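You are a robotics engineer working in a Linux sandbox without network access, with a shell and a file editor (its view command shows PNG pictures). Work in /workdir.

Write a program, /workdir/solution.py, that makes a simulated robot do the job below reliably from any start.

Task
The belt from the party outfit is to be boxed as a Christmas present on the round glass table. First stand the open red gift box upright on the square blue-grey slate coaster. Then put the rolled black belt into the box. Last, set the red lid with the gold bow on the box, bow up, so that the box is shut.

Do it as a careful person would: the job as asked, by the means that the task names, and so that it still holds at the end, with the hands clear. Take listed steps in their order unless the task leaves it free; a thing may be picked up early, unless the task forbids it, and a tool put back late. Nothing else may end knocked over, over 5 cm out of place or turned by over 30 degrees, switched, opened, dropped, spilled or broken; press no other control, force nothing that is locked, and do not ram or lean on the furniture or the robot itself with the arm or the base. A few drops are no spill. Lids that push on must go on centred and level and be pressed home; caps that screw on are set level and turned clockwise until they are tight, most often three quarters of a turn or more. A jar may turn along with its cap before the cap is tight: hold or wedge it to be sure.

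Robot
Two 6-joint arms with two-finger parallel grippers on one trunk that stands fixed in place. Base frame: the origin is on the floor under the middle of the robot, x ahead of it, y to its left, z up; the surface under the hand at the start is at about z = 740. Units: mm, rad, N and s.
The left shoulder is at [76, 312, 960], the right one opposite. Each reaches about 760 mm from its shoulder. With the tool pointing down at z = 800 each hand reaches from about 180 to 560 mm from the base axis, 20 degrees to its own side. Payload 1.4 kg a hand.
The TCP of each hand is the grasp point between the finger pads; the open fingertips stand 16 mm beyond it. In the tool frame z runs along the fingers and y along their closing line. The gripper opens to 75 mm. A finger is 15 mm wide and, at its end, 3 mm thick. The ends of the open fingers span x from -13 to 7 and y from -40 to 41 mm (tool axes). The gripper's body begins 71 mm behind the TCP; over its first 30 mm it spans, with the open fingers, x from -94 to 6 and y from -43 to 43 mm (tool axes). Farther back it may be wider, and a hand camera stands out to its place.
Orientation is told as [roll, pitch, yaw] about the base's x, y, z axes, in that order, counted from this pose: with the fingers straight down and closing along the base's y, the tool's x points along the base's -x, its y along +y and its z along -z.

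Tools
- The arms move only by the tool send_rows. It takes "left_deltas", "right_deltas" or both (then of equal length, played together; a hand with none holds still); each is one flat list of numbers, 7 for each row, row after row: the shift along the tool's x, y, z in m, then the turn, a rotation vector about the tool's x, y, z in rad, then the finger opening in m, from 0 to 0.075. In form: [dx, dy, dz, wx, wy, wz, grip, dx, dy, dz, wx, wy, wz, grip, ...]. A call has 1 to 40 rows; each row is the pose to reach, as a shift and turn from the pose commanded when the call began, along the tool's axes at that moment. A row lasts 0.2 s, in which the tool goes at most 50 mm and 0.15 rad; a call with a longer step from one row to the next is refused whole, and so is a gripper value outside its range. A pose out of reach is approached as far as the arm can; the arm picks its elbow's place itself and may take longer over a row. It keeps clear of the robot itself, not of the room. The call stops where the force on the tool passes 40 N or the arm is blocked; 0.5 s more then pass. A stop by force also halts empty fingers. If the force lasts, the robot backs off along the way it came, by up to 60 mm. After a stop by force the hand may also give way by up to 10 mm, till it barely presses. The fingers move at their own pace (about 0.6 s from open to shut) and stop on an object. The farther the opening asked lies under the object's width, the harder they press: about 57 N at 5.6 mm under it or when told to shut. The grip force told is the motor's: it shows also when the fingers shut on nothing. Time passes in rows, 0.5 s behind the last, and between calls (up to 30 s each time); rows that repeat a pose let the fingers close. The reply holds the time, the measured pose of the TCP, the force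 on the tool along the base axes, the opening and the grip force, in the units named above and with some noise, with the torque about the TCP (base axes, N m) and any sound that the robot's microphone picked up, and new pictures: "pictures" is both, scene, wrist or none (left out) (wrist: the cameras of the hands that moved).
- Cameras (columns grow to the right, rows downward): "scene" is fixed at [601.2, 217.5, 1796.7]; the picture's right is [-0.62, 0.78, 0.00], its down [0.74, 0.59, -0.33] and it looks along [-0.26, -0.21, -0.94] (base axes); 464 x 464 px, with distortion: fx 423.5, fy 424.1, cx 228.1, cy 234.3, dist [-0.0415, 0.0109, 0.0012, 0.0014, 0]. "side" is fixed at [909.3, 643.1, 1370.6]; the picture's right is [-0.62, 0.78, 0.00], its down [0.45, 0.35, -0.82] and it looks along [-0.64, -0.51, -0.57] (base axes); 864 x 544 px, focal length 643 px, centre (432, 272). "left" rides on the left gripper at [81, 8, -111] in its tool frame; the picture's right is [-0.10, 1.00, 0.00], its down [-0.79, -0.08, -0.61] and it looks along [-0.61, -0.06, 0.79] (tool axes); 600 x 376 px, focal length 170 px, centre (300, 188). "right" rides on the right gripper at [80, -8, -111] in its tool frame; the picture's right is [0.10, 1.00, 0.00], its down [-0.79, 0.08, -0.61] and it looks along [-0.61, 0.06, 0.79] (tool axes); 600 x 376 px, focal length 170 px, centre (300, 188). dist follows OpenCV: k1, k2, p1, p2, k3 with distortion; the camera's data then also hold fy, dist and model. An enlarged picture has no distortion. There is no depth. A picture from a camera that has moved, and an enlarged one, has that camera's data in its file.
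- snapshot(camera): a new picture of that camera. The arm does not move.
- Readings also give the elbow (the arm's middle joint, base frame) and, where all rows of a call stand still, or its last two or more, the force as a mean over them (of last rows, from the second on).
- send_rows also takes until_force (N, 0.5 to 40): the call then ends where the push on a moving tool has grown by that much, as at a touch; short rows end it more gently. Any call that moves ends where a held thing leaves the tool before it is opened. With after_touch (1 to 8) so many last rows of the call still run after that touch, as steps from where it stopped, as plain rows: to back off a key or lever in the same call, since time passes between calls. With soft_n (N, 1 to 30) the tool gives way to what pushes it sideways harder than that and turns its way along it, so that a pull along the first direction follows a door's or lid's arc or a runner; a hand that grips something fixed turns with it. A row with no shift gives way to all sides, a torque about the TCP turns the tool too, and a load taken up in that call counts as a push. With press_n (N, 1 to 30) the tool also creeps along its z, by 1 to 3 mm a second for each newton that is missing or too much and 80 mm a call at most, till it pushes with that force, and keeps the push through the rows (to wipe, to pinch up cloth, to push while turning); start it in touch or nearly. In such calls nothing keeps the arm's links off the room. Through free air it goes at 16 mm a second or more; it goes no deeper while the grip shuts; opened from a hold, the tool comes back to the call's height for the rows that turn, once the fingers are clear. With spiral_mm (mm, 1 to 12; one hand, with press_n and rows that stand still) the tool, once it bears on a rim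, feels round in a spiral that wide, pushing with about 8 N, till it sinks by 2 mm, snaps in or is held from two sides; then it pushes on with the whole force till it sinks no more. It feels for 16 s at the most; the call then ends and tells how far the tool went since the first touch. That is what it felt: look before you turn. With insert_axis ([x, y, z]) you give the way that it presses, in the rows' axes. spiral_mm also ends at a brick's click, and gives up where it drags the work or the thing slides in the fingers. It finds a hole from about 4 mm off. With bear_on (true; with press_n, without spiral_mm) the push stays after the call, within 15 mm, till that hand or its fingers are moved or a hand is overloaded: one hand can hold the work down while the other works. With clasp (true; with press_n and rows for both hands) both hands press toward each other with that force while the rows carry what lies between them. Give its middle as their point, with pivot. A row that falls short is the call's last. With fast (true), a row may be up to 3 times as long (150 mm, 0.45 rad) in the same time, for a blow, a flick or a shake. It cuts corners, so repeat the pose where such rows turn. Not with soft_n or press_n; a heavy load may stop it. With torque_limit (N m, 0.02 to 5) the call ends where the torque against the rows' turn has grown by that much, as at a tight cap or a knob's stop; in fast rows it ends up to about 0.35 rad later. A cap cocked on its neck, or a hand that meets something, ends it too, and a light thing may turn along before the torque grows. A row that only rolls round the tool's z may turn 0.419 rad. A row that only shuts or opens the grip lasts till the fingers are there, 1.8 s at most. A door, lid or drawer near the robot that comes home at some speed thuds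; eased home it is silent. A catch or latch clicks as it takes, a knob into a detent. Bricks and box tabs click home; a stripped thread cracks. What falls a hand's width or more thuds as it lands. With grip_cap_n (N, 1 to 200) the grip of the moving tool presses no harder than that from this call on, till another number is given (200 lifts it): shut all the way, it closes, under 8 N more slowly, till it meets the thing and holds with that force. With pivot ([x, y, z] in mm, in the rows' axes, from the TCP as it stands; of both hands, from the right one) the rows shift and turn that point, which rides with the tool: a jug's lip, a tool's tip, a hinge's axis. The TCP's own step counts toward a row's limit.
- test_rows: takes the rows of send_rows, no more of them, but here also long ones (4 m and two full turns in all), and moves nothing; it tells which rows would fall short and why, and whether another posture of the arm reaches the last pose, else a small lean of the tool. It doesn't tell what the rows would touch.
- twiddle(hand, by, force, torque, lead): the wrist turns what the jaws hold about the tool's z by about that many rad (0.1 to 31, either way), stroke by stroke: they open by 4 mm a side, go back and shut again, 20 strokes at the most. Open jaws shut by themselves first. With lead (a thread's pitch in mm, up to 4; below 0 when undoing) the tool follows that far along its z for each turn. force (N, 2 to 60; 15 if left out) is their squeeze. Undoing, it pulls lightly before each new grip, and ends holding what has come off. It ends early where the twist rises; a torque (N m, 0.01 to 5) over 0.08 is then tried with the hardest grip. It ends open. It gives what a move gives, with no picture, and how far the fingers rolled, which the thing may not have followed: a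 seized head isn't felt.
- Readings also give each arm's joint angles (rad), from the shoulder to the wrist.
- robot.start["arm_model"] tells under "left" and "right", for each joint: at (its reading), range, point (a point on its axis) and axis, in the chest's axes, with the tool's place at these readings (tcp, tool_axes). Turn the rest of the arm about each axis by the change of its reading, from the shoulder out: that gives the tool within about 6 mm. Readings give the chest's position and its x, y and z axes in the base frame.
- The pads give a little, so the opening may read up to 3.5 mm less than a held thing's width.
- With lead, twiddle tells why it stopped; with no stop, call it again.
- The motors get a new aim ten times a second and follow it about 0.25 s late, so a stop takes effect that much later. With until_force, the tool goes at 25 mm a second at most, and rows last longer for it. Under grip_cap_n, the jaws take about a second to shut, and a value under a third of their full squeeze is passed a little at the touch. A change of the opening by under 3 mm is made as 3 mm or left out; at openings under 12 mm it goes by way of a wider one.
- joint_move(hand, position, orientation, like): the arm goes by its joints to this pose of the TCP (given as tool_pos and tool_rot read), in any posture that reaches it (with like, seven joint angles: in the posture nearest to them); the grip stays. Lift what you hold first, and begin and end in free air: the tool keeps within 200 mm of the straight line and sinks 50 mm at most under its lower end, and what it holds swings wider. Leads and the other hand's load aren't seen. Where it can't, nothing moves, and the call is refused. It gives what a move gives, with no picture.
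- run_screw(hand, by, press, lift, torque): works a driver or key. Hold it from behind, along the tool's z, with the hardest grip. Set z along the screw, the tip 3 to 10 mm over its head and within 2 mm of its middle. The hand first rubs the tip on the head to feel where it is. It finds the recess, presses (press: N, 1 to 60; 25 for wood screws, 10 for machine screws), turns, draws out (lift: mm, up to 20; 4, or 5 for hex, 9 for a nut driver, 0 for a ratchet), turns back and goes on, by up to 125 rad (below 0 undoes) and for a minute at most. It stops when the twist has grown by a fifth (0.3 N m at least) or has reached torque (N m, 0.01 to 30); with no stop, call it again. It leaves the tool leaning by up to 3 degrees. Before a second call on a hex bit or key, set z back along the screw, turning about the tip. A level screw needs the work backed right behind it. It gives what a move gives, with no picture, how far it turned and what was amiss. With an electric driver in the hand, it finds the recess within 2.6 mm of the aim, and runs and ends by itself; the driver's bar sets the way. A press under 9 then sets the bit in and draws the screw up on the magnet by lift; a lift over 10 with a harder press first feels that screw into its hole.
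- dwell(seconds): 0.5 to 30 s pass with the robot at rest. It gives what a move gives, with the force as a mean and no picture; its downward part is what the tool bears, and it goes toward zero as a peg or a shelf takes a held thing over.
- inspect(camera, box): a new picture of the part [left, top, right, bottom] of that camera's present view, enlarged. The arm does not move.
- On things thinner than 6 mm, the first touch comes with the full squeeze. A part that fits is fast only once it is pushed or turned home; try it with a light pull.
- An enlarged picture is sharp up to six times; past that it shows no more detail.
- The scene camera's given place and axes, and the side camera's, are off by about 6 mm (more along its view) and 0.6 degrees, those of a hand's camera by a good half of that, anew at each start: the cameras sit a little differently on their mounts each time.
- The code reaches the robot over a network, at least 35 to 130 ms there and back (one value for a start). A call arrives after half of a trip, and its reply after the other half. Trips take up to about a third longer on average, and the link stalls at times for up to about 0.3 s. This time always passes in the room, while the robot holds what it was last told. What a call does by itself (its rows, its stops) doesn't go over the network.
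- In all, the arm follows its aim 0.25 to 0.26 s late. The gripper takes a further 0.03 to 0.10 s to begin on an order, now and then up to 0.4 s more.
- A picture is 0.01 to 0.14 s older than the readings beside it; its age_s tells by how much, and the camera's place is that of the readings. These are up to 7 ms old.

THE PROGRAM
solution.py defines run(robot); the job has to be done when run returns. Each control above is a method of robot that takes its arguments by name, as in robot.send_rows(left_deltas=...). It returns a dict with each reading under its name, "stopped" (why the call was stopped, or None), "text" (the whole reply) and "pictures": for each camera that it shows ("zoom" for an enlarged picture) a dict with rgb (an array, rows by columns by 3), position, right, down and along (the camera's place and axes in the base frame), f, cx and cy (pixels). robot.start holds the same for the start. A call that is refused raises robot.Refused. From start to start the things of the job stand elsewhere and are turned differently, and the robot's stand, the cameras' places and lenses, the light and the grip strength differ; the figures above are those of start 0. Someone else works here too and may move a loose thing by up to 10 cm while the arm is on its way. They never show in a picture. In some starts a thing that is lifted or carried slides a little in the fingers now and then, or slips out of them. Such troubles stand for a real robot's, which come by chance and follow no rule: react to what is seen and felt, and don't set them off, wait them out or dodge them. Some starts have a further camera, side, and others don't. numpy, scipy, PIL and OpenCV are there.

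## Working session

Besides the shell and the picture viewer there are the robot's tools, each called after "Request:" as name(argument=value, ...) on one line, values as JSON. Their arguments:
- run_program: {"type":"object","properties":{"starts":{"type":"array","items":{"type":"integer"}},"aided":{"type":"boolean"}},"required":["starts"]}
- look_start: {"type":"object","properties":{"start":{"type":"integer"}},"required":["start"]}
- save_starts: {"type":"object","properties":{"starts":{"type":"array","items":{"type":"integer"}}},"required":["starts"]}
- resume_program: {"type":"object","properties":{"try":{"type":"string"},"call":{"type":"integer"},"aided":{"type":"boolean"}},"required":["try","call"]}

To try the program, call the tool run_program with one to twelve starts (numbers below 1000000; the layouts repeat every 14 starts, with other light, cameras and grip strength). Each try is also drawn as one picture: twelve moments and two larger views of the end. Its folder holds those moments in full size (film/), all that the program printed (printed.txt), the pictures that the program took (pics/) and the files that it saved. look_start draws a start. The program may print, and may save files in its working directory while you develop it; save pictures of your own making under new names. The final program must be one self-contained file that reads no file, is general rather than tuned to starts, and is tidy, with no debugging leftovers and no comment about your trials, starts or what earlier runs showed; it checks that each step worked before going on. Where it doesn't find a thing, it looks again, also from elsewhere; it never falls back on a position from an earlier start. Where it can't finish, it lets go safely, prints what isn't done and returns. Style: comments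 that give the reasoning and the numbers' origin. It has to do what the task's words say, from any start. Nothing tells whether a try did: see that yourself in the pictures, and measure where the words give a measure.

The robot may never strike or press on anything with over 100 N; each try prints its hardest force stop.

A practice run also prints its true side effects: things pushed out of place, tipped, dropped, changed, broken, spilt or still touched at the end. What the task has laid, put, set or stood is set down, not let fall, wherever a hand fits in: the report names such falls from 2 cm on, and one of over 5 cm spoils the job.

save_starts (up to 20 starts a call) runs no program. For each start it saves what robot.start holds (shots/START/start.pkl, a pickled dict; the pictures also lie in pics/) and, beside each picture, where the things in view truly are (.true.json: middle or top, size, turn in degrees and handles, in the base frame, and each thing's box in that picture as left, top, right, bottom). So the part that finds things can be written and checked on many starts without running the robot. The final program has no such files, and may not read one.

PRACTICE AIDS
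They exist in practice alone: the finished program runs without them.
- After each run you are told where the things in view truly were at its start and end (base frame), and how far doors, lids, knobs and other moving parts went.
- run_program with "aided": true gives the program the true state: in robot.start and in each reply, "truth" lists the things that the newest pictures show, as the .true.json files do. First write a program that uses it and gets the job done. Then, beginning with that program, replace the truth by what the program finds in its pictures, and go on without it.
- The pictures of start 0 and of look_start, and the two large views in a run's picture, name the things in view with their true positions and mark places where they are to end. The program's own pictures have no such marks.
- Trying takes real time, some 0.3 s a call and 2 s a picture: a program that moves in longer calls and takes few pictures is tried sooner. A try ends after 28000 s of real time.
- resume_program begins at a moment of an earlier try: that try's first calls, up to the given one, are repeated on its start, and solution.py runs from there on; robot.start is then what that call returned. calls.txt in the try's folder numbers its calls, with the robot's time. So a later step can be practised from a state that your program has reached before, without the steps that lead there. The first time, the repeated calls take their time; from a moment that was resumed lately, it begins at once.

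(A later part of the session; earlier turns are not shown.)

```bash
cd /workdir && cat src/e_fit.py src/f_find.py
```

```text
# ---------------------------------------------------------------- fitting models to edges

# The things, measured in enlarged pictures (mm). Each has its origin under its middle.
TABLE = 740.0
BOX_HALF, BOX_HEIGHT, BOX_RIM, BOX_ROUND = 65.3, 97.1, 1.2, 1.2
BOX_WALL, BOX_FLOOR, BELT_HOLE, LID_DEPTH = 3.3, 4.0, 21.0, 27.0
LID_HALF, LID_HEIGHT, LID_ROUNDS, RIBBON_HALF = 69.2, 30.1, (0.85, 4.5, 2.9), 9.4
COASTER_HALF, COASTER_HEIGHT = 47.0, 4.0
BOW_TURN, BOW_HALF_LENGTH, BOW_HALF_WIDTH, BOW_TOP = 8 * DEG, 45.0, 9.2, 52.0
# The belt is a spiral that ends on its x axis; the buckle is a wire frame standing on edge.
BELT_END, BELT_PITCH, BELT_TURNS, BELT_THICK = 43.2, 5.03, 4.25, 3.3
BELT_FOOT, BELT_HEIGHT = 1.4, 35.0
BUCKLE = np.array([[45.3, -12.0, 35.6], [77.3, 4.3, 35.6]])
BUCKLE_TURN, BUCKLE_HEIGHT, BUCKLE_WIRE = 27.0 * DEG, 34.0, 4.5

# A finger's outline as its own hand's camera sees it, from the pad's plane outward (tool
# frame): two lines on its back, two on its front edge. Triangulated from pictures.
FINGER_LINES = np.array([[[6.7, 2.99, 11.8], [6.6, 6.33, -6.5]], [[7.15, 5.26, -8.75], [6.3, 19.88, -42.56]],
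                         [[-2.0, 0.19, 15.95], [-16.85, 0.01, -0.1]], [[-21.6, 0.37, -5.4], [-43.2, 1.83, -29.3]]])

SIDES = np.array([[1.0, 0, 0], [0, 1.0, 0], [-1.0, 0, 0], [0, -1.0, 0]])
STANDING = np.array([30, 30, 0.3, 0.002, 0.002, 0.3])    # what a fit may change, as sigmas:
FREE = np.array([30, 30, 30, 0.3, 0.3, 0.3])             # shift in mm, then turn in rad


class Thing:
    def __init__(self, kind, T):
        self.kind, self.T = kind, T

    @property
    def place(self):
        return self.T[:3, 3]

    def seen(self, view):
        """The share of its edge points that the last fit found; a handful proves nothing."""
        return self.found[view] / max(self.due[view], 25)


def straight(a, b, outward, spacing=4.0, trim=3.0):
    """Sample points along an edge, with its direction and the side away from the red."""
    length = np.linalg.norm(b - a)
    s = np.linspace(trim, length - trim, max(3, int(length / spacing)))[:, None]
    along = (b - a) / length
    return a + s * along, np.tile(along, (len(s), 1)), np.tile(outward, (len(s), 1))


def skyline(a, b, n1, n2, radius, eye):
    """The outline of the rounded edge a-b between two faces, if it is one from `eye`."""
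    a, b = a - radius * (n1 + n2), b - radius * (n1 + n2)
    normal = unit(np.cross(b - a, eye - a))
    normal *= np.sign(normal @ (n1 + n2))
    if min(normal @ n1, normal @ n2) < 0:
        return []
    return [straight(a + radius * normal, b + radius * normal, normal, trim=3.0 + radius)]


def block_outline(half, height, rounds, eye):
    """Outline of a square block whose lower, upright and, if given, upper edges are rounded by `rounds`."""
    edges = []
    for n, t in zip(SIDES, np.roll(SIDES, -1, axis=0)):
        a, b = half * (n - t), half * (n + t)
        edges += skyline(b, b + height * UP, n, t, rounds[1], eye)
        edges += skyline(a, b, n, -UP, rounds[0], eye)
        for radius in rounds[2:]:
            edges += skyline(a + height * UP, b + height * UP, n, UP, radius, eye)
    return edges


def coil(angle):
    """Points on the foot of the belt's middle line, with its direction and the way outward."""
    out = np.c_[np.cos(angle), np.sin(angle), 0 * angle]
    return out * (BELT_END + BELT_PITCH * angle[:, None] / (2 * np.pi)), np.cross(UP, out), out


def belt_edges(eye):
    """The tops of the turns, the outline of the outermost one, and the buckle's wire."""
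    foot, along, out = coil(-np.arange(0.1, 2 * np.pi * BELT_TURNS - 0.2, 0.17))
    lines = [(foot + BELT_HEIGHT * UP, along, out)]
    # The strap's end and its loop bulge out near the buckle, so the outline leaves that part out.
    foot, along, out = coil(-np.arange(0.5, 2 * np.pi - 0.2, 0.06))
    foot = foot + BELT_THICK / 2 * out + BELT_FOOT * UP
    facing = np.sum((eye - foot) * out, -1) > 0
    outline = [(foot[facing], along[facing], out[facing])]
    outline += [straight(foot[k], foot[k] + (BELT_HEIGHT - BELT_FOOT) * UP, out[k], 2.5) for k in np.flatnonzero(facing[1:] != facing[:-1])]
    across, drop = about_z(BUCKLE_TURN)[:, 1], BUCKLE_HEIGHT * UP
    wires = [straight(a, b, across, 2.0, 5.0) for a, b in (BUCKLE, BUCKLE - drop, (BUCKLE[1], BUCKLE[1] - drop))]
    hidden = [behind_block(wire[0], eye, np.eye(4), [-42, -42, 0], [42, 42, BELT_HEIGHT]) for wire in wires]
    return {"line": lines, "dark": outline, "wire": [[part[~hid] for part in wire] for wire, hid in zip(wires, hidden)]}


def box_edges(eye):
    """The red card ends at the inside of the rim, where the white lining begins. From a low
    camera the far rim is too thin to show, and the lining meets the background."""
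    edges = {"red": block_outline(BOX_HALF, BOX_HEIGHT, [BOX_ROUND] * 2, eye), "step": []}
    for n, t in zip(SIDES, np.roll(SIDES, -1, axis=0)):
        outer, inner = (half * np.array([n - t, n + t]) + BOX_HEIGHT * UP for half in (BOX_HALF, BOX_HALF - BOX_RIM))
        across, above = BOX_HALF - eye @ n, eye[2] - BOX_HEIGHT
        if across < 0:
            edges["red"].append(straight(*inner, -n if above > 0 else UP))
        elif above > across:
            edges["red"] += [straight(*inner, -n), straight(*outer, n)]
        elif above > 8:
            edges["step"].append(straight(*inner, n))
    return edges


def model_edges(kind, eye):
    """Edges of a thing that show from `eye`, all in its own frame, by their look."""
    if kind == "belt":
        return belt_edges(eye)
    if kind == "finger":
        return {"dark": [straight(*line, out * SIDES[1], 1.2, 1.0) for line, out in zip(FINGER_LINES, (1, 1, -1, -1))]}
    if kind == "coaster":
        return {"step": block_outline(COASTER_HALF, COASTER_HEIGHT, [0.5] * 3, eye)}
    if kind == "box":
        return box_edges(eye)
    edges = block_outline(LID_HALF, LID_HEIGHT, LID_ROUNDS, eye)
    # The flat ribbon runs along the lid's y axis; the bow hides its middle.
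    if eye[2] > LID_HEIGHT + 20:
        edges += [straight(*np.array([[x * RIBBON_HALF, y * far, LID_HEIGHT + 0.4] for far in (24, 66)]), -x * SIDES[0])
                  for x in (-1, 1) for y in (-1, 1)]
    return {"red": edges}


def extent(kind):
    """Half width and height of the block that a thing fills."""
    return {"box": (BOX_HALF, BOX_HEIGHT), "lid": (LID_HALF, LID_HEIGHT),
            "coaster": (COASTER_HALF, COASTER_HEIGHT), "belt": (BELT_END * 0.85, BELT_HEIGHT)}[kind]


def behind_block(points, eye, T, low, high):
    """Which points are hidden from `eye` by the block low..high of frame T."""
    origin, ends = apply(inv(T), eye), apply(inv(T), points)
    ray = ends - origin
    ray = np.where(np.abs(ray) < 1e-9, 1e-9, ray)
    s1, s2 = (np.asarray(low) - origin) / ray, (np.asarray(high) - origin) / ray
    enter, leave = np.minimum(s1, s2).max(-1), np.maximum(s1, s2).min(-1)
    return (enter < leave) & (enter < 1) & (leave > 0)


def unhidden(thing, points, eye, things):
    """Which of a thing's points no other thing hides from `eye`."""
    clear = np.ones(len(points), bool)
    for other in things:
        if other is not thing and other.kind in ("box", "lid", "belt"):
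            half, height = extent(other.kind)
            hidden = behind_block(points, eye, other.T, [-half - 1, -half - 1, 0], [half + 1, half + 1, height + 1])
            if other.kind == "box":
                # What lies in the box shows through its opening.
                inner = half - BOX_WALL
                within = np.abs(apply(inv(other.T), points)[:, :2]).max(1) < inner
                hidden &= ~(within & behind_block(points, eye, other.T, [-inner, -inner, height], [inner, inner, height + 0.1]))
            clear &= ~hidden
    return clear


def edge_samples(view, thing, things):
    """Model points that should show in the picture, for each look: in the thing's frame, as
    pixels, the edges' normals in the picture, and the pixels per mm along these."""
    eye = view.T[:3, 3]
    for look, edges in model_edges(thing.kind, apply(inv(thing.T), eye)).items():
        if not edges:
            continue
        local, along, outward = map(np.concatenate, zip(*edges))
        points = apply(thing.T, local)
        uv = view.project(points)
        tangent = unit(view.project(apply(thing.T, local + along)) - uv)
        normal = np.stack([-tangent[:, 1], tangent[:, 0]], -1)
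        spread = np.sum(normal * (view.project(apply(thing.T, local + outward)) - uv), -1)
        # The tops of the belt's turns are flat strips, which a low camera sees foreshortened.
        scale = np.abs(spread) if look == "line" else view.f[0] / np.maximum(view.depth(points), 1)
        keep = view.shows(points) & unhidden(thing, points, eye, things) & (scale > (0.8 if look in ("line", "wire") else 0))
        if keep.sum() >= 5:
            yield look, local[keep], uv[keep], (normal * np.sign(spread)[:, None])[keep], scale[keep]


def edge_strength(look, colour):
    """How strongly each sample of some colour profiles shows an edge, in units of the least
    strength that stands out from a picture's grain. Profiles run outward."""
    def slope(values, blur, order=1):
        return ndimage.gaussian_filter1d(values, blur, axis=1, order=order)

    if look == "line":
        return -slope(np.log(colour.mean(-1) + 15), 3.6, 2) / 0.002
    if look == "wire":
        # Shiny metal may be brighter or darker than its background, but has an edge on each side.
        change, half = np.linalg.norm(slope(np.log(colour + 15), 1.5), axis=-1), int(round(BUCKLE_WIRE / 2 / 0.25))
        return np.sqrt(np.roll(change, half, axis=1) * np.roll(change, -half, axis=1)) / 0.025
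    if look == "dark":
        return slope(np.log(colour.mean(-1) + 10), 2.0) / 0.012
    if look == "step":
        return np.linalg.norm(slope(colour, 2.0), axis=-1)
    # Red minus green is linear in the pixel values, so blur does not shift its edge.
    red = redness(colour)
    inner, outer = ndimage.maximum_filter1d(red, 7, axis=1, origin=3), ndimage.minimum_filter1d(red, 7, axis=1, origin=-3)
    strength = -slope(colour[..., 0] - colour[..., 1], 1.6) / 1.5
    return np.where((inner > 0.16) & (outer < 0.33) & (inner > outer + 0.1), strength, np.minimum(strength, 0.99))


def find_edges(view, look, uv, normal, reach, scale):
    """Searches `reach` pixels to either side of each point: (the edge's offset, whether found)."""
    # Lines and wires have a known width and are sampled every 0.25 mm; edges every half pixel.
    pace = 0.25 * scale if look in ("line", "wire") else np.full(len(uv), 0.5)
    count = int(np.max(reach / pace)) + 14
    steps = pace[:, None] * np.arange(-count, count + 1)
    line = uv[:, None] + steps[..., None] * normal[:, None]
    across = normal[:, None, ::-1] * [-1, 1]
    strength = edge_strength(look, sum(view.sample(line + k * across) for k in (-1.0, 0.0, 1.0)) / 3)
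    peak = (strength >= np.roll(strength, 1, axis=1)) & (strength > np.roll(strength, -1, axis=1))
    # Among edges that are strong enough, the nearest is the likeliest.
    out = np.abs(steps) / reach[:, None]
    score = np.minimum(strength, 4 + 0.1 * strength) * peak * (out <= 1) * (1 - 0.5 * out ** 2) * view.inside(line)
    rows, best = np.arange(len(uv)), np.clip(np.argmax(score, axis=1), 1, 2 * count - 1)
    a, b, c = (strength[rows, best + k] for k in (-1, 0, 1))
    fine = np.clip(0.5 * (a - c) / np.minimum(a - 2 * b + c, -1e-6), -0.5, 0.5)
    return steps[rows, best] + pace * fine, score[rows, best] > 1


def fit(views, things, loose, reaches):
    """Moves things and cameras until the models lie on the pictures' edges.

    `loose` lists what may move, as (members, sigma): each group moves as one, about its first
    member, and sigma is what is to be expected (shifts in mm, then turns in rad). `reaches`
    are the search widths in mm, round by round. Each thing then has, per view, `due` (edge
    points that should show) and `found` (those that were found in place)."""
    slot = {id(m): k for k, (members, _) in enumerate(loose) for m in members}
    leaders = [members[0] for members, _ in loose]
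    firsts = [m.T.copy() for m in leaders]
    stiffness = np.concatenate([sigma for _, sigma in loose]) ** -2.0
    for reach_mm in reaches:
        marks = []
        for view, thing in product(views, things):
            for look, local, uv, normal, scale in edge_samples(view, thing, things):
                # The belt's turns are 5 mm apart, so a wider search would jump to the next one.
                reach = np.maximum(2.0, scale * (min(reach_mm, 2.0) if thing.kind == "belt" and look != "wire" else reach_mm))
                offset, found = find_edges(view, look, uv, normal, reach, scale)
                marks.append((view, thing, local, uv + offset[:, None] * normal, normal, found, reach, scale))
        for tighten in (1.0, 0.6, 0.4, 0.3, 0.3):
            H = np.diag(stiffness)
            drift = [[*(m.T[:3, 3] - T[:3, 3]), *turn_vector(m.T @ inv(T))] for m, T in zip(leaders, firsts)]
            g = -stiffness * np.concatenate(drift)
            for thing in things:
                thing.due, thing.found = dict.fromkeys(views, 0), dict.fromkeys(views, 0)
            for view, thing, local, mark, normal, found, reach, scale in marks:
                points = apply(thing.T, local)
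                uv = view.project(points)
                miss = np.sum((mark - uv) * normal, -1)
                noise = np.hypot(0.4, 0.25 * scale)     # px: the edge finder's and the model's
                # Errors along one edge go together, so each point counts as 3 times that noise.
                weight = found / (1 + (miss / np.maximum(noise, 0.5 * tighten * reach)) ** 2) ** 2 / (3 * noise) ** 2
                pull = np.stack([np.sum((view.project(points + 0.1 * e) - uv) * normal, -1) for e in np.eye(3)], -1) * 10
                J = np.zeros((len(points), len(loose), 6))
                for member, sign in ((thing, 1), (view, -1)):
                    if id(member) in slot:
                        k = slot[id(member)]
                        J[:, k] += sign * np.hstack([pull, np.cross(points - leaders[k].T[:3, 3], pull)])
                J = J.reshape(len(points), -1)
                H += J.T @ (weight[:, None] * J)
                g += J.T @ (weight * miss)
                thing.due[view] += len(points)
                thing.found[view] += np.sum(found & (np.abs(miss) < 2 * noise))
            for (members, _), step in zip(loose, np.linalg.solve(H, g).reshape(-1, 6)):
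                pivot = members[0].T[:3, 3]
                motion = pose(pivot + step[:3], turn(step[3:])) @ pose(-pivot)
                for m in members:
                    m.T = motion @ m.T
    return np.sqrt(np.diag(np.linalg.inv(H))).reshape(-1, 6)


def swing_onto(view, things, widest):
    """Coarse step before a fit: turns the camera by up to `widest` until the outlines of the
    red things lie on red-to-other edges."""
    red = np.clip((redness(view.rgb) - 0.2) / 0.2, 0, 1)
    for span, count in ((widest, 8), (widest / 5, 3)):
        blur = span / count * view.f[0] * 0.7
        soft = cv2.GaussianBlur(red, (0, 0), blur)
        inner, outer = [], []
        for thing in things:
            for look, _, uv, normal, _ in edge_samples(view, thing, things):
                if look == "red":
                    inner.append(uv - 1.5 * blur * normal)
                    outer.append(uv + 1.5 * blur * normal)
        if sum(map(len, inner)) < 10:
            return
        rays = [np.c_[(np.concatenate(uv)[::2] - view.centre) / view.f, np.ones(len(np.concatenate(uv)[::2]))]
                for uv in (inner, outer)]
        ticks = np.linspace(-span, span, 2 * count + 1)
        turns = np.stack(np.meshgrid(ticks, ticks, ticks[::2]), -1).reshape(-1, 3)
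        R = Rotation.from_rotvec(turns).as_matrix()
        uv_in, uv_out = (view.pixels(100 * (ray @ R)) for ray in rays)
        contrast = (view.sample(uv_in, soft) - view.sample(uv_out, soft)) * view.inside(uv_in) * view.inside(uv_out)
        score = np.maximum(contrast, -0.1).mean(1) * (1 - 0.1 * np.sum((turns / span) ** 2, -1))
        view.T = view.T @ pose(R=R[np.argmax(score)])


def belt_shift(view, belt, reach, rise):
    """Coarse step before a fit: the shift, up to `reach` sideways and `rise` up or down, that
    lays the belt's lines and outline best on the picture's."""
    light = cv2.GaussianBlur(np.log(view.rgb.mean(-1) + 15), (0, 0), 1.2)
    ticks = [np.arange(-int(far / 1.5), int(far / 1.5) + 1) * 1.5 for far in (reach, reach, rise)]
    shifts, score = np.stack(np.meshgrid(*ticks), -1).reshape(-1, 3), 0
    for look, local, _, normal, scale in edge_samples(view, belt, []):
        if look != "wire":
            uv = view.project(apply(belt.T, local[::2]) + shifts[:, None])
            step = (normal * scale[:, None])[::2] * (BELT_PITCH / 2 if look == "line" else 1.2)
            inner, middle, outer = (view.sample(uv + k * step, light) for k in (-1, 0, 1))
            contrast = middle - (inner + outer) / 2 if look == "line" else outer - inner
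            score = score + (np.clip(contrast, -0.15, 0.15) * view.inside(uv)).sum(1)
    return shifts[np.argmax(score - 0.02 * np.linalg.norm(shifts, axis=1))]

# ---------------------------------------------------------------- finding things anew

class TopView:
    """A picture redrawn as seen from straight above, true to scale at one height of a frame."""

    def __init__(self, view, frame, height, x_range, y_range, cell):
        self.frame, self.cell = frame, cell
        self.x, self.y = np.meshgrid(np.arange(*x_range, cell), np.arange(*y_range, cell))
        points = apply(frame, np.stack([self.x, self.y, np.full_like(self.x, height)], -1))
        uv = view.project(points)
        self.shown = view.shows(points)
        shrink = cell * view.f[0] / np.median(np.abs(view.depth(points)))
        self.rgb = view.sample(uv, cv2.GaussianBlur(view.rgb, (0, 0), 0.4 * shrink) if shrink > 1.5 else None)

    def grid(self, reach, yaw):
        """Coordinates in the frame of a thing turned by `yaw`, for drawing a template."""
        ticks = np.arange(-int(reach / self.cell), int(reach / self.cell) + 1) * self.cell
        x, y = np.meshgrid(ticks, ticks)
        return np.cos(yaw) * x + np.sin(yaw) * y, np.cos(yaw) * y - np.sin(yaw) * x

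    def mean(self, image, template):
        """The mean of `image` under the template at each place; what isn't shown counts as 0."""
        shown = self.shown if image.ndim == 2 else self.shown[..., None]
        return cv2.filter2D((image * shown).astype(np.float32), -1, np.float32(template / np.sum(template)),
                            borderType=cv2.BORDER_CONSTANT)

    def best(self, yaws, scores, count, apart=40.0):
        """The best places as (score, pose)."""
        scores = np.array(scores)
        score, which, found = scores.max(0), scores.argmax(0), []
        for _ in range(count):
            at = np.unravel_index(np.argmax(score), score.shape)
            found.append((score[at], self.frame @ pose([self.x[at], self.y[at], 0], about_z(yaws[which[at]]))))
            score = np.where(np.hypot(self.x - self.x[at], self.y - self.y[at]) < apart, -np.inf, score)
        return found


def band(u, v, middle, width, half_length):
    """Template of a soft-edged strip along v at u = middle."""
    return np.clip(1.5 - np.abs(u - middle) / (width / 2), 0, 1) * (np.abs(v) < half_length)


def four_sides(u, v):
    return (u, v), (v, u), (-u, v), (-v, u)


def spot_box(top, count):
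    """A square of red rim round a lining that isn't red."""
    red = redness(top.rgb)
    yaws, scores = np.arange(0, 90, 3) * DEG, []
    for yaw in yaws:
        sides = [top.mean(red, band(a, b, BOX_HALF + 0.5, 4, 58)) - top.mean(red, band(a, b, BOX_HALF - 9, 6, 50))
                 for a, b in four_sides(*top.grid(100, yaw))]
        scores.append(np.sqrt(np.clip(sides, 0, 0.25)).mean(0))
    return top.best(yaws, scores, count)


def spot_lid(top, count):
    """Four red quarters, parted by the ribbon and, for a shorter way, by the bow."""
    red = np.clip((redness(top.rgb) - 0.2) / 0.15, 0, 1)
    yaws, scores = np.arange(0, 180, 6) * DEG, []
    for yaw in yaws:
        u, v = top.grid(110, yaw)
        far = np.maximum(np.abs(u), np.abs(v))
        ribbon = (np.abs(u) < RIBBON_HALF) & (far < LID_HALF)
        scores.append(top.mean(red, (far < LID_HALF) & ~ribbon) - 0.3 * top.mean(red, ribbon & (far > 45))
                      - 0.3 * top.mean(red, (far > LID_HALF) & (far < LID_HALF + 10)))
    return top.best(yaws, scores, count)


def spot_coaster(top, count):
    """A blue-grey square that stands out on all four sides."""
    colour = np.log(top.rgb + 10)
    blue = colour[..., 2] - colour[..., 0]
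    yaws, scores = np.arange(0, 90, 5) * DEG, []
    for yaw in yaws:
        u, v = top.grid(80, yaw)
        steps = []
        for a, b in four_sides(u, v):
            step = top.mean(colour, band(a, b, COASTER_HALF - 5, 5, 40)) - top.mean(colour, band(a, b, COASTER_HALF + 5, 5, 40))
            steps.append(np.clip(np.abs(step).max(-1), 0, 0.5) * (step[..., 2] - step[..., 0] > -0.05))
        face = np.maximum(np.abs(u), np.abs(v)) < COASTER_HALF - 5
        tint = top.mean(blue, face)
        uneven = np.sqrt(np.maximum(top.mean(colour[..., 2] ** 2, face) - top.mean(colour[..., 2], face) ** 2, 0))
        scores.append(np.sqrt(steps).mean(0) + np.clip(tint, -0.3, 0.2) - uneven)
    return top.best(yaws, scores, count)


def spot_belt(top, count):
    """A dark, colourless ring whose edges all run round one middle."""
    light = np.log(top.rgb.mean(-1) + 10)
    tint = np.abs(np.log((top.rgb[..., 0] + 10) / (top.rgb[..., 2] + 10)))
    u, v = top.grid(70, 0)
    r = np.hypot(u, v)
    ring, around = (r > 24) & (r < 41), (r > 50) & (r < 64)
    gx, gy = (cv2.Sobel(light, -1, *order) / 8 for order in ((1, 0), (0, 1)))
    strength = gx ** 2 + gy ** 2 + 0.03 ** 2
    turns, angle = np.float32((r > 19) & (r < 46)), 2 * np.arctan2(v, u)
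    roundness = sum(cv2.filter2D(np.float32(part / strength * top.shown), -1, np.float32(turns * wave / turns.sum()))
                    for part, wave in ((gx ** 2 - gy ** 2, np.cos(angle)), (2 * gx * gy, np.sin(angle))))
    darker = np.clip(top.mean(light, around) - top.mean(light, ring), -0.3, 0.3)
    return top.best([0.0], [roundness + 0.5 * darker - 0.3 * top.mean(tint, ring)], count)


def centre_belt(view, T, reach):
    """Shifts T by up to `reach` onto the spiral in a close picture: (score, pose)."""
    top = TopView(view, T, BELT_HEIGHT, (-reach - 50, reach + 50), (-reach - 50, reach + 50), 0.7)
    light = np.log(top.rgb.mean(-1) + 15)
    lines = cv2.GaussianBlur(light, (0, 0), 1.0) - cv2.GaussianBlur(light, (0, 0), 3.5)
    lines = np.float32(lines / np.sqrt(cv2.GaussianBlur(lines ** 2, (0, 0), 7.0) + 0.03 ** 2) * top.shown)
    # Turning a spiral only shifts the phase of its lines, so their strength gives the middle.
    u, v = top.grid(45, 0)
    turns = (np.hypot(u, v) > 23) & (np.hypot(u, v) < 41)
    phase = 2 * np.pi * np.hypot(u, v) / BELT_PITCH - np.arctan2(v, u)
    strength = np.hypot(*(cv2.filter2D(lines, -1, np.float32(wave(phase) * turns / turns.sum())) for wave in (np.cos, np.sin)))
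    return top.best([0.0], [np.where(np.hypot(top.x, top.y) <= reach, strength, 0)], 1)[0]


def aim_buckle(view, T):
    """Turns T onto the buckle, which is thin yellow metal: brighter than both its sides."""
    scale = view.f[0] / view.depth(T[:3, 3])
    metal = cv2.GaussianBlur(np.log(view.rgb[..., :2].mean(-1) + 15), (0, 0), 0.5 * scale)
    disc = cv2.getStructuringElement(cv2.MORPH_ELLIPSE, (int(5 * scale) * 2 + 1,) * 2)
    glint = cv2.morphologyEx(metal, cv2.MORPH_TOPHAT, disc)
    wires = np.concatenate([np.linspace(*(BUCKLE - drop * UP), 16)[2:] for drop in (0, 0, BUCKLE_HEIGHT)])
    turned = [T @ pose(R=about_z(yaw)) for yaw in np.arange(0, 360, 1.5) * DEG]
    points = np.array([apply(K, wires) for K in turned])
    shine = (np.minimum(view.sample(view.project(points), glint), 0.6) * view.shows(points)).mean(1)
    return turned[np.argmax(ndimage.gaussian_filter1d(shine, 1.0, mode="wrap"))]


SPOTTERS = {"box": spot_box, "lid": spot_lid, "coaster": spot_coaster, "belt": spot_belt}


def candidates(view, kind, count, floor=TABLE):
    """Likely places of a thing standing on `floor`, anywhere within reach of the arms."""
    top = TopView(view, pose([0, 0, floor]), extent(kind)[1], (130, 930), (-480, 500), 2.5)
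    return SPOTTERS[kind](top, count)
```

```bash
cd /workdir && cat src/g_shape.py src/h_plan.py
```

```text
# ---------------------------------------------------------------- shapes, for keeping clear

# A finger from the side (tool x, z), measured in the hand cameras' pictures.
FINGER = [(7, 16), (-3, 16), (-46, -30), (-84, -48), (-94, -52), (-94, -70), (7, -70)]


def along(corners, spacing, closed=True):
    """Points on the lines that join the corners."""
    corners = np.array(corners, float)
    ends = zip(corners, np.roll(corners, -1, axis=0)) if closed else zip(corners, corners[1:])
    return np.concatenate([np.linspace(a, b, 2 + int(np.linalg.norm(b - a) / spacing))[:-1] for a, b in ends] + [corners[-1:]])


def block_points(low, high, spacing):
    """Points on the twelve edges of a block."""
    (x0, y0, z0), (x1, y1, z1) = low, high
    ring = [(x0, y0), (x1, y0), (x1, y1), (x0, y1)]
    return np.concatenate([along([(*c, z) for c in ring], spacing) for z in (z0, z1)]
                          + [along([(*c, z0), (*c, z1)], spacing, False) for c in ring])


def gripper_parts(side, opening):
    """Two fingers, body, wrist, camera stick and camera, each as (points, radius)."""
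    x, z = along(FINGER, 8).T
    thickness = np.interp(z, [-46, -7, 16], [22, 6.5, 3]) * np.interp(x, [-45, -10], [0.6, 1.0])
    fingers = [(np.concatenate([np.c_[x, k * (opening / 2 + t), z] for t in (0 * z, thickness)]), 0.0) for k in (-1, 1)]
    return fingers + [(block_points((-94, -43, -101), (6, 43, -70), 9), 0.0),
                      (along([(-44, 0, -115), (-44, 0, -190)], 20, False), 36.0),
                      (along([(-15, 0, -117), (84, 8 * side, -114)], 10, False), 10.0),
                      (np.array([[84, 8 * side, -114]]), 17.0)]


def hull_points(kind):
    """Points on the outside of a thing, its underside included."""
    if kind == "belt":
        angle = np.arange(0, 360, 12) * DEG
        ring = (BELT_END + 1.5 - angle[::-1] * BELT_PITCH / (2 * np.pi))[:, None] * np.c_[np.cos(angle), np.sin(angle), 0 * angle]
        top = np.concatenate([ring, np.linspace(*(BUCKLE * [1.03, 1, 0]), 5)])
        return np.concatenate([top, top + BELT_HEIGHT * UP])
    half, height = extent(kind)
    x, y = np.meshgrid(*[np.linspace(-half, half, 7)] * 2)
    return np.concatenate([block_points((-half, -half, 0), (half, half, height), 16), np.c_[x.ravel(), y.ravel(), 0 * x.ravel()]])


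def hand_balls(side, opening, kind=None, hold=None):
    """The gripper, and what it holds, as points in the tool frame and their radii."""
    parts = gripper_parts(side, opening) + ([(apply(hold, hull_points(kind)), 0.0)] if kind else [])
    return np.concatenate([p for p, _ in parts]), np.concatenate([np.full(len(p), r) for p, r in parts])


def beyond(*overs):
    """Signed distance from a shape, given how far a point lies beyond each of its bounds."""
    overs = np.array(overs)
    return np.linalg.norm(np.maximum(overs, 0), axis=0) + np.minimum(overs.max(0), 0)


def distance(thing, points):
    """Signed distance of points from a thing."""
    p = apply(inv(thing.T), points)
    x, y, z = np.abs(p[..., 0]), np.abs(p[..., 1]), p[..., 2]
    if thing.kind == "table":
        return z
    if thing.kind == "beam":
        return beyond(x - 115, y - 410, z - 925)
    half, height = extent(thing.kind)
    if thing.kind == "belt":
        turns = beyond(np.hypot(x, y) - BELT_END - 1, BELT_HOLE - np.hypot(x, y), z - height)
        u, v, _ = np.abs(np.moveaxis((p - BUCKLE.mean(0)) @ about_z(BUCKLE_TURN), -1, 0))
        return np.minimum(turns, beyond(u - 20.5, v - 2.5, z - height - 3))
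    square = beyond(x - half, y - half)
    if thing.kind == "box":
        return np.minimum(beyond(square, -square - BOX_WALL, z - height), beyond(square, z - BOX_FLOOR))
    if thing.kind == "lid":
        u, v, _ = np.abs(np.moveaxis(p @ about_z(BOW_TURN), -1, 0))
        return np.minimum(beyond(square, z - height), beyond(u - BOW_HALF_LENGTH, v - BOW_HALF_WIDTH, z - BOW_TOP))
    return beyond(square, z - height)


def clearance(T, balls, obstacles):
    """The least distance of the balls, placed at one pose or many, from the obstacles."""
    points = balls[0] @ np.swapaxes(T[..., :3, :3], -1, -2) + T[..., None, :3, 3]
    return np.min([(distance(thing, points) - balls[1]).min(-1) for thing in obstacles], axis=0)


# The robot's own beam, which carries the arms, counts as solid down to the floor.
FIXTURES = [Thing("table", pose([0, 0, TABLE])), Thing("beam", pose())]

# ---------------------------------------------------------------- choosing grips and ways

# Finger openings (mm): on the way to a thing, with it held, and to let go of it.
OPEN = {"box": 44.0, "belt": 52.0, "lid": 75.0}
HELD = {"box": 3.0, "belt": 35.0, "lid": 18.0}
LOOSE = {"box": 30.0, "belt": 44.0, "lid": 50.0}
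# How far the hand rises from a seat: clear of the box's rim, its inside, or the bow.
RISE = {"box": 45.0, "belt": 108.0, "lid": 45.0}
HOVER = 55.0        # this far over a grip, the fingertips are 20 to 35 mm over the thing
FINGERTIP, BELT_DEPTH = np.array([2.0, 0.0, 16.0]), 14.5
PITCHES = np.arange(15, 61, 5) * DEG

# `take` is the tool in the thing's frame before the fingers shut, `hold` after; `seat` is
# where the thing is to go.
Move = namedtuple("Move", "cost hand take hold seat")


def grips(kind):
    """All ways to hold a thing, as (take, hold, cost). Pitching the fingers forward lengthens
    the reach, but brings the hand's camera down toward the table."""
    for pitch in PITCHES:
        awkward = ((pitch - 25 * DEG) / (45 * DEG)) ** 2
        for back in (pose(), pose(R=about_z(np.pi))):
            if kind == "box":
                # One finger inside, one outside a wall, 12 mm down. Away from the wall's
                # middle the box hangs on the pads' friction, so that is second choice.
                for wall in range(4):
                    middle = pose(R=about_z(wall * np.pi / 2)) @ pose([0, BOX_HALF - BOX_WALL / 2, BOX_HEIGHT - 12])
                    for early in (0, 12, 24):
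                        T = middle @ back @ pose([-early, 0, 0], tool_axes(0, pitch))
                        yield T, T, awkward + early / 40
            elif kind == "belt":
                # The coil is wider than the fingers open, so one goes into its middle and one
                # outside, beside the buckle: only there the box has room for the outer finger.
                # The tapered finger would wedge 19 mm down; pitched farther, it slips out.
                if pitch < 31 * DEG:
                    ahead = 1.5 + BELT_DEPTH * np.tan(pitch - 21.5 * DEG)
                    tool = pose(R=about_z(np.pi / 2)) @ back @ pose([ahead, 0, 0], tool_axes(0, pitch)) @ pose(-FINGERTIP)
                    for angle in np.array([-65, -55, -45, 25, 35, 45, 55, 65]) * DEG:
                        outer = BELT_END + 1.3 + BELT_PITCH * (angle % -(2 * np.pi)) / (2 * np.pi)
                        take, hold = (pose(R=about_z(angle)) @ pose([radius, 0, BELT_HEIGHT - BELT_DEPTH]) @ tool
                                      for radius in (OPEN["belt"] / 2 + 1.5, outer - HELD["belt"] / 2))
                        yield take, hold, 25 * awkward
            else:
                # Across the bow, the fingertips 3 mm over the lid. Taken askew, the lid turns
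                # on the glass until the bow lies along the pads.
                height = LID_HEIGHT + 3 + 16 * np.cos(pitch) + 7 * np.sin(pitch)
                for early in (0, 10, 20):
                    spot = pose(R=about_z(BOW_TURN)) @ back @ pose([-early, 0, height])
                    tool = pose([-8 * np.sin(pitch), 0, 0], tool_axes(0, pitch))
                    for skew in np.arange(-40, 41, 10) * DEG:
                        yield spot @ pose(R=about_z(skew)) @ tool, spot @ tool, awkward + early / 40 + (skew / 0.6) ** 2


def strain(margin):
    """Cost of a joint margin. The hand's own error eats up to 0.2 rad of it."""
    return np.where(margin > 0.02, (0.15 / (np.abs(margin) + 0.05)) ** 2, np.inf)


def crowding(room):
    """Cost of a clearance; under 4 mm the shapes, which are points 8 mm apart, may cross."""
    return np.where(room > 4, (9 / np.maximum(room, 1)) ** 2, np.inf)


def takes(hand, thing, others):
    """The grips that this hand can get on the thing where it stands."""
    take, hold, cost = map(np.array, zip(*grips(thing.kind)))
    at = thing.T @ take
    cost = cost + strain(np.minimum(hand.margin(at), hand.margin(raised(at, HOVER))))
    balls = hand_balls(hand.side, OPEN[thing.kind])
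    for k in np.flatnonzero(np.isfinite(cost)):
        # The thing itself is tried 6 mm lower, as the fingertips are meant to come close to the lid.
        cost[k] += crowding(min(clearance(at[k], balls, others + FIXTURES), clearance(raised(at[k], 6), balls, [thing])))
    return [grip for grip in zip(take, hold, cost) if np.isfinite(grip[2])]


def moves(hand, kind, grips_had, seats, others):
    """The five cheapest pairings of a grip (take, hold, cost) with a seat (pose, cost)."""
    if not grips_had or not seats:
        return []
    take, hold, cost = map(np.array, zip(*grips_had))
    seat, seat_cost = map(np.array, zip(*seats))
    at = seat[None] @ hold[:, None]
    cost = cost[:, None] + seat_cost + strain(np.minimum(hand.margin(at), hand.margin(raised(at, RISE[kind]))))
    # Clearance at the seat is slow to work out, so it is added only while it can still matter.
    balls, found = hand_balls(hand.side, LOOSE[kind]), []
    for g, s in zip(*np.unravel_index(np.argsort(cost, axis=None)[:np.isfinite(cost).sum()], cost.shape)):
        if len(found) >= 5 and cost[g, s] > found[4].cost:
            break
        extra = crowding(clearance(at[g, s], balls, others + FIXTURES))
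        if np.isfinite(extra):
            found = sorted(found + [Move(cost[g, s] + extra, hand, take[g], hold[g], seat[s])], key=lambda m: m.cost)[:5]
    return found


def route(hand, start, end, balls, obstacles):
    """Poses from start to end, as low as the obstacles allow, or None. The wrist goes round
    the arm's foot, where it stays within reach, and a level load stays level."""
    def polar(T):
        x, y, z = apply(T, WRIST_IN_TOOL) - hand.chain.base
        heading = yaw_of(T[:3, :3] @ DOWNWARD)
        return np.array([np.hypot(x, y), np.arctan2(y, x), z, wrap(heading - np.arctan2(y, x))]), pose(R=about_z(-heading)) @ T

    (a, A), (b, B) = polar(start), polar(end)
    steps = np.linspace(0, 1, 3 + int(max(gap(start, end)[0], 200 * abs(a[3] - b[3])) / 15))
    spacing, lifts = max(gap(start, end)[0], 60) / len(steps), np.arange(0, 200, 10.0)
    least = min(0.02, hand.margin(start), hand.margin(end)) - 0.02
    ways = []
    for bulge in (0, -50, 50, -100):
        path = []
        for s in steps:
            radius, azimuth, height, heading = a + s * (b - a) + [bulge * np.sin(np.pi * s), 0, 0, 0]
            R = about_z(azimuth + heading) @ between(A, B, s)[:3, :3]
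            path.append(pose(hand.chain.base + about_z(azimuth) @ [radius, 0, height] - R @ WRIST_IN_TOOL, R))
        room = np.array([clearance(raised(T, lifts), (balls[0][::2], balls[1][::2]), obstacles) for T in path])
        for wanted in (24, 16, 8):
            need = np.where(room < wanted, lifts + 10, 0).max(1)
            need = np.max(need - 1.2 * spacing * np.abs(np.subtract.outer(*[np.arange(len(steps))] * 2)), axis=1)
            lifted = raised(np.array(path), need)
            if need.max() <= lifts[-1] and hand.margin(lifted).min() > least:
                ways.append((need.max() + 0.4 * abs(bulge) + 8 * (24 - wanted), list(lifted) + [end]))
                break
        if ways and ways[-1][0] <= 20:
            break
    return min(ways, key=lambda way: way[0])[1] if ways else None


def room_for(kind, T, others):
    """Cost of the distance between a thing at T and the others."""
    points = hull_points(kind)
    return crowding(clearance(T, (points, 0), others + FIXTURES[1:]) / 2)


def seats_on_coaster(things, hands):
    """The box may stand turned any way. The right arm has to reach into it and over it later,
    which from afar it can only do along a wall."""
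    coaster = things["coaster"]
    x, y, _ = coaster.place - hands["right"].chain.base
    far = np.clip((np.hypot(x, y) - 400) / 150, 0.2, 1.5)
    others = [things[kind] for kind in ("belt", "lid") if kind in things]
    for yaw in np.arange(0, 360, 7.5) * DEG:
        T = pose([*coaster.place[:2], TABLE + COASTER_HEIGHT], about_z(np.arctan2(y, x) + yaw))
        yield T, far * np.sin(2 * yaw) ** 2 + room_for("box", T, others)


def seats_in_box(box):
    """With its buckle the belt is as long as the box is wide inside, so the buckle must point
    into a corner, and the coil lie a little off the middle toward the opposite one."""
    top = hull_points("belt")
    top = top[top[:, 2] > 0]
    for corner in range(4):
        for turned in np.array([-6, 0, 6]) * DEG:
            for x in (-11, -8, -5):
                for y in (-11, -8, -5):
                    T = box.T @ pose(R=about_z(corner * np.pi / 2)) @ pose([x, y, BOX_FLOOR], about_z(43 * DEG + turned))
                    yield T, crowding(clearance(T, (top, 0), [box]))


def seats_on_box(box):
    for side in range(4):
        yield box.T @ pose([0, 0, BOX_HEIGHT - LID_DEPTH], about_z(side * np.pi / 2)), 0.0


def lid_way(seat, corner):
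    """The lid's poses on its way onto the box. It has 1 mm of play, less than the arm can be
    steered to, so it is hooked over one corner aslant, drawn against that corner, which
    centres the light box, and only then levelled."""
    out = seat[:3, :3] @ about_z(np.pi / 4 + corner * np.pi / 2)[:, 0]
    hook = seat[:3, 3] + np.sqrt(2) * BOX_HALF * out
    # (tilt in degrees, height of the low corner over the rim, and how far out it is)
    for tilt, height, outward in ((9, 12, 8), (9, -10, 8), (9, -10, -3), (0, -10, -5), (0, 4 - LID_DEPTH, -3)):
        tilted = pose(hook, turn(tilt * DEG * np.cross(UP, out))) @ pose(-hook) @ seat
        yield shifted(tilted, (LID_DEPTH + height) * UP + outward * out)
```

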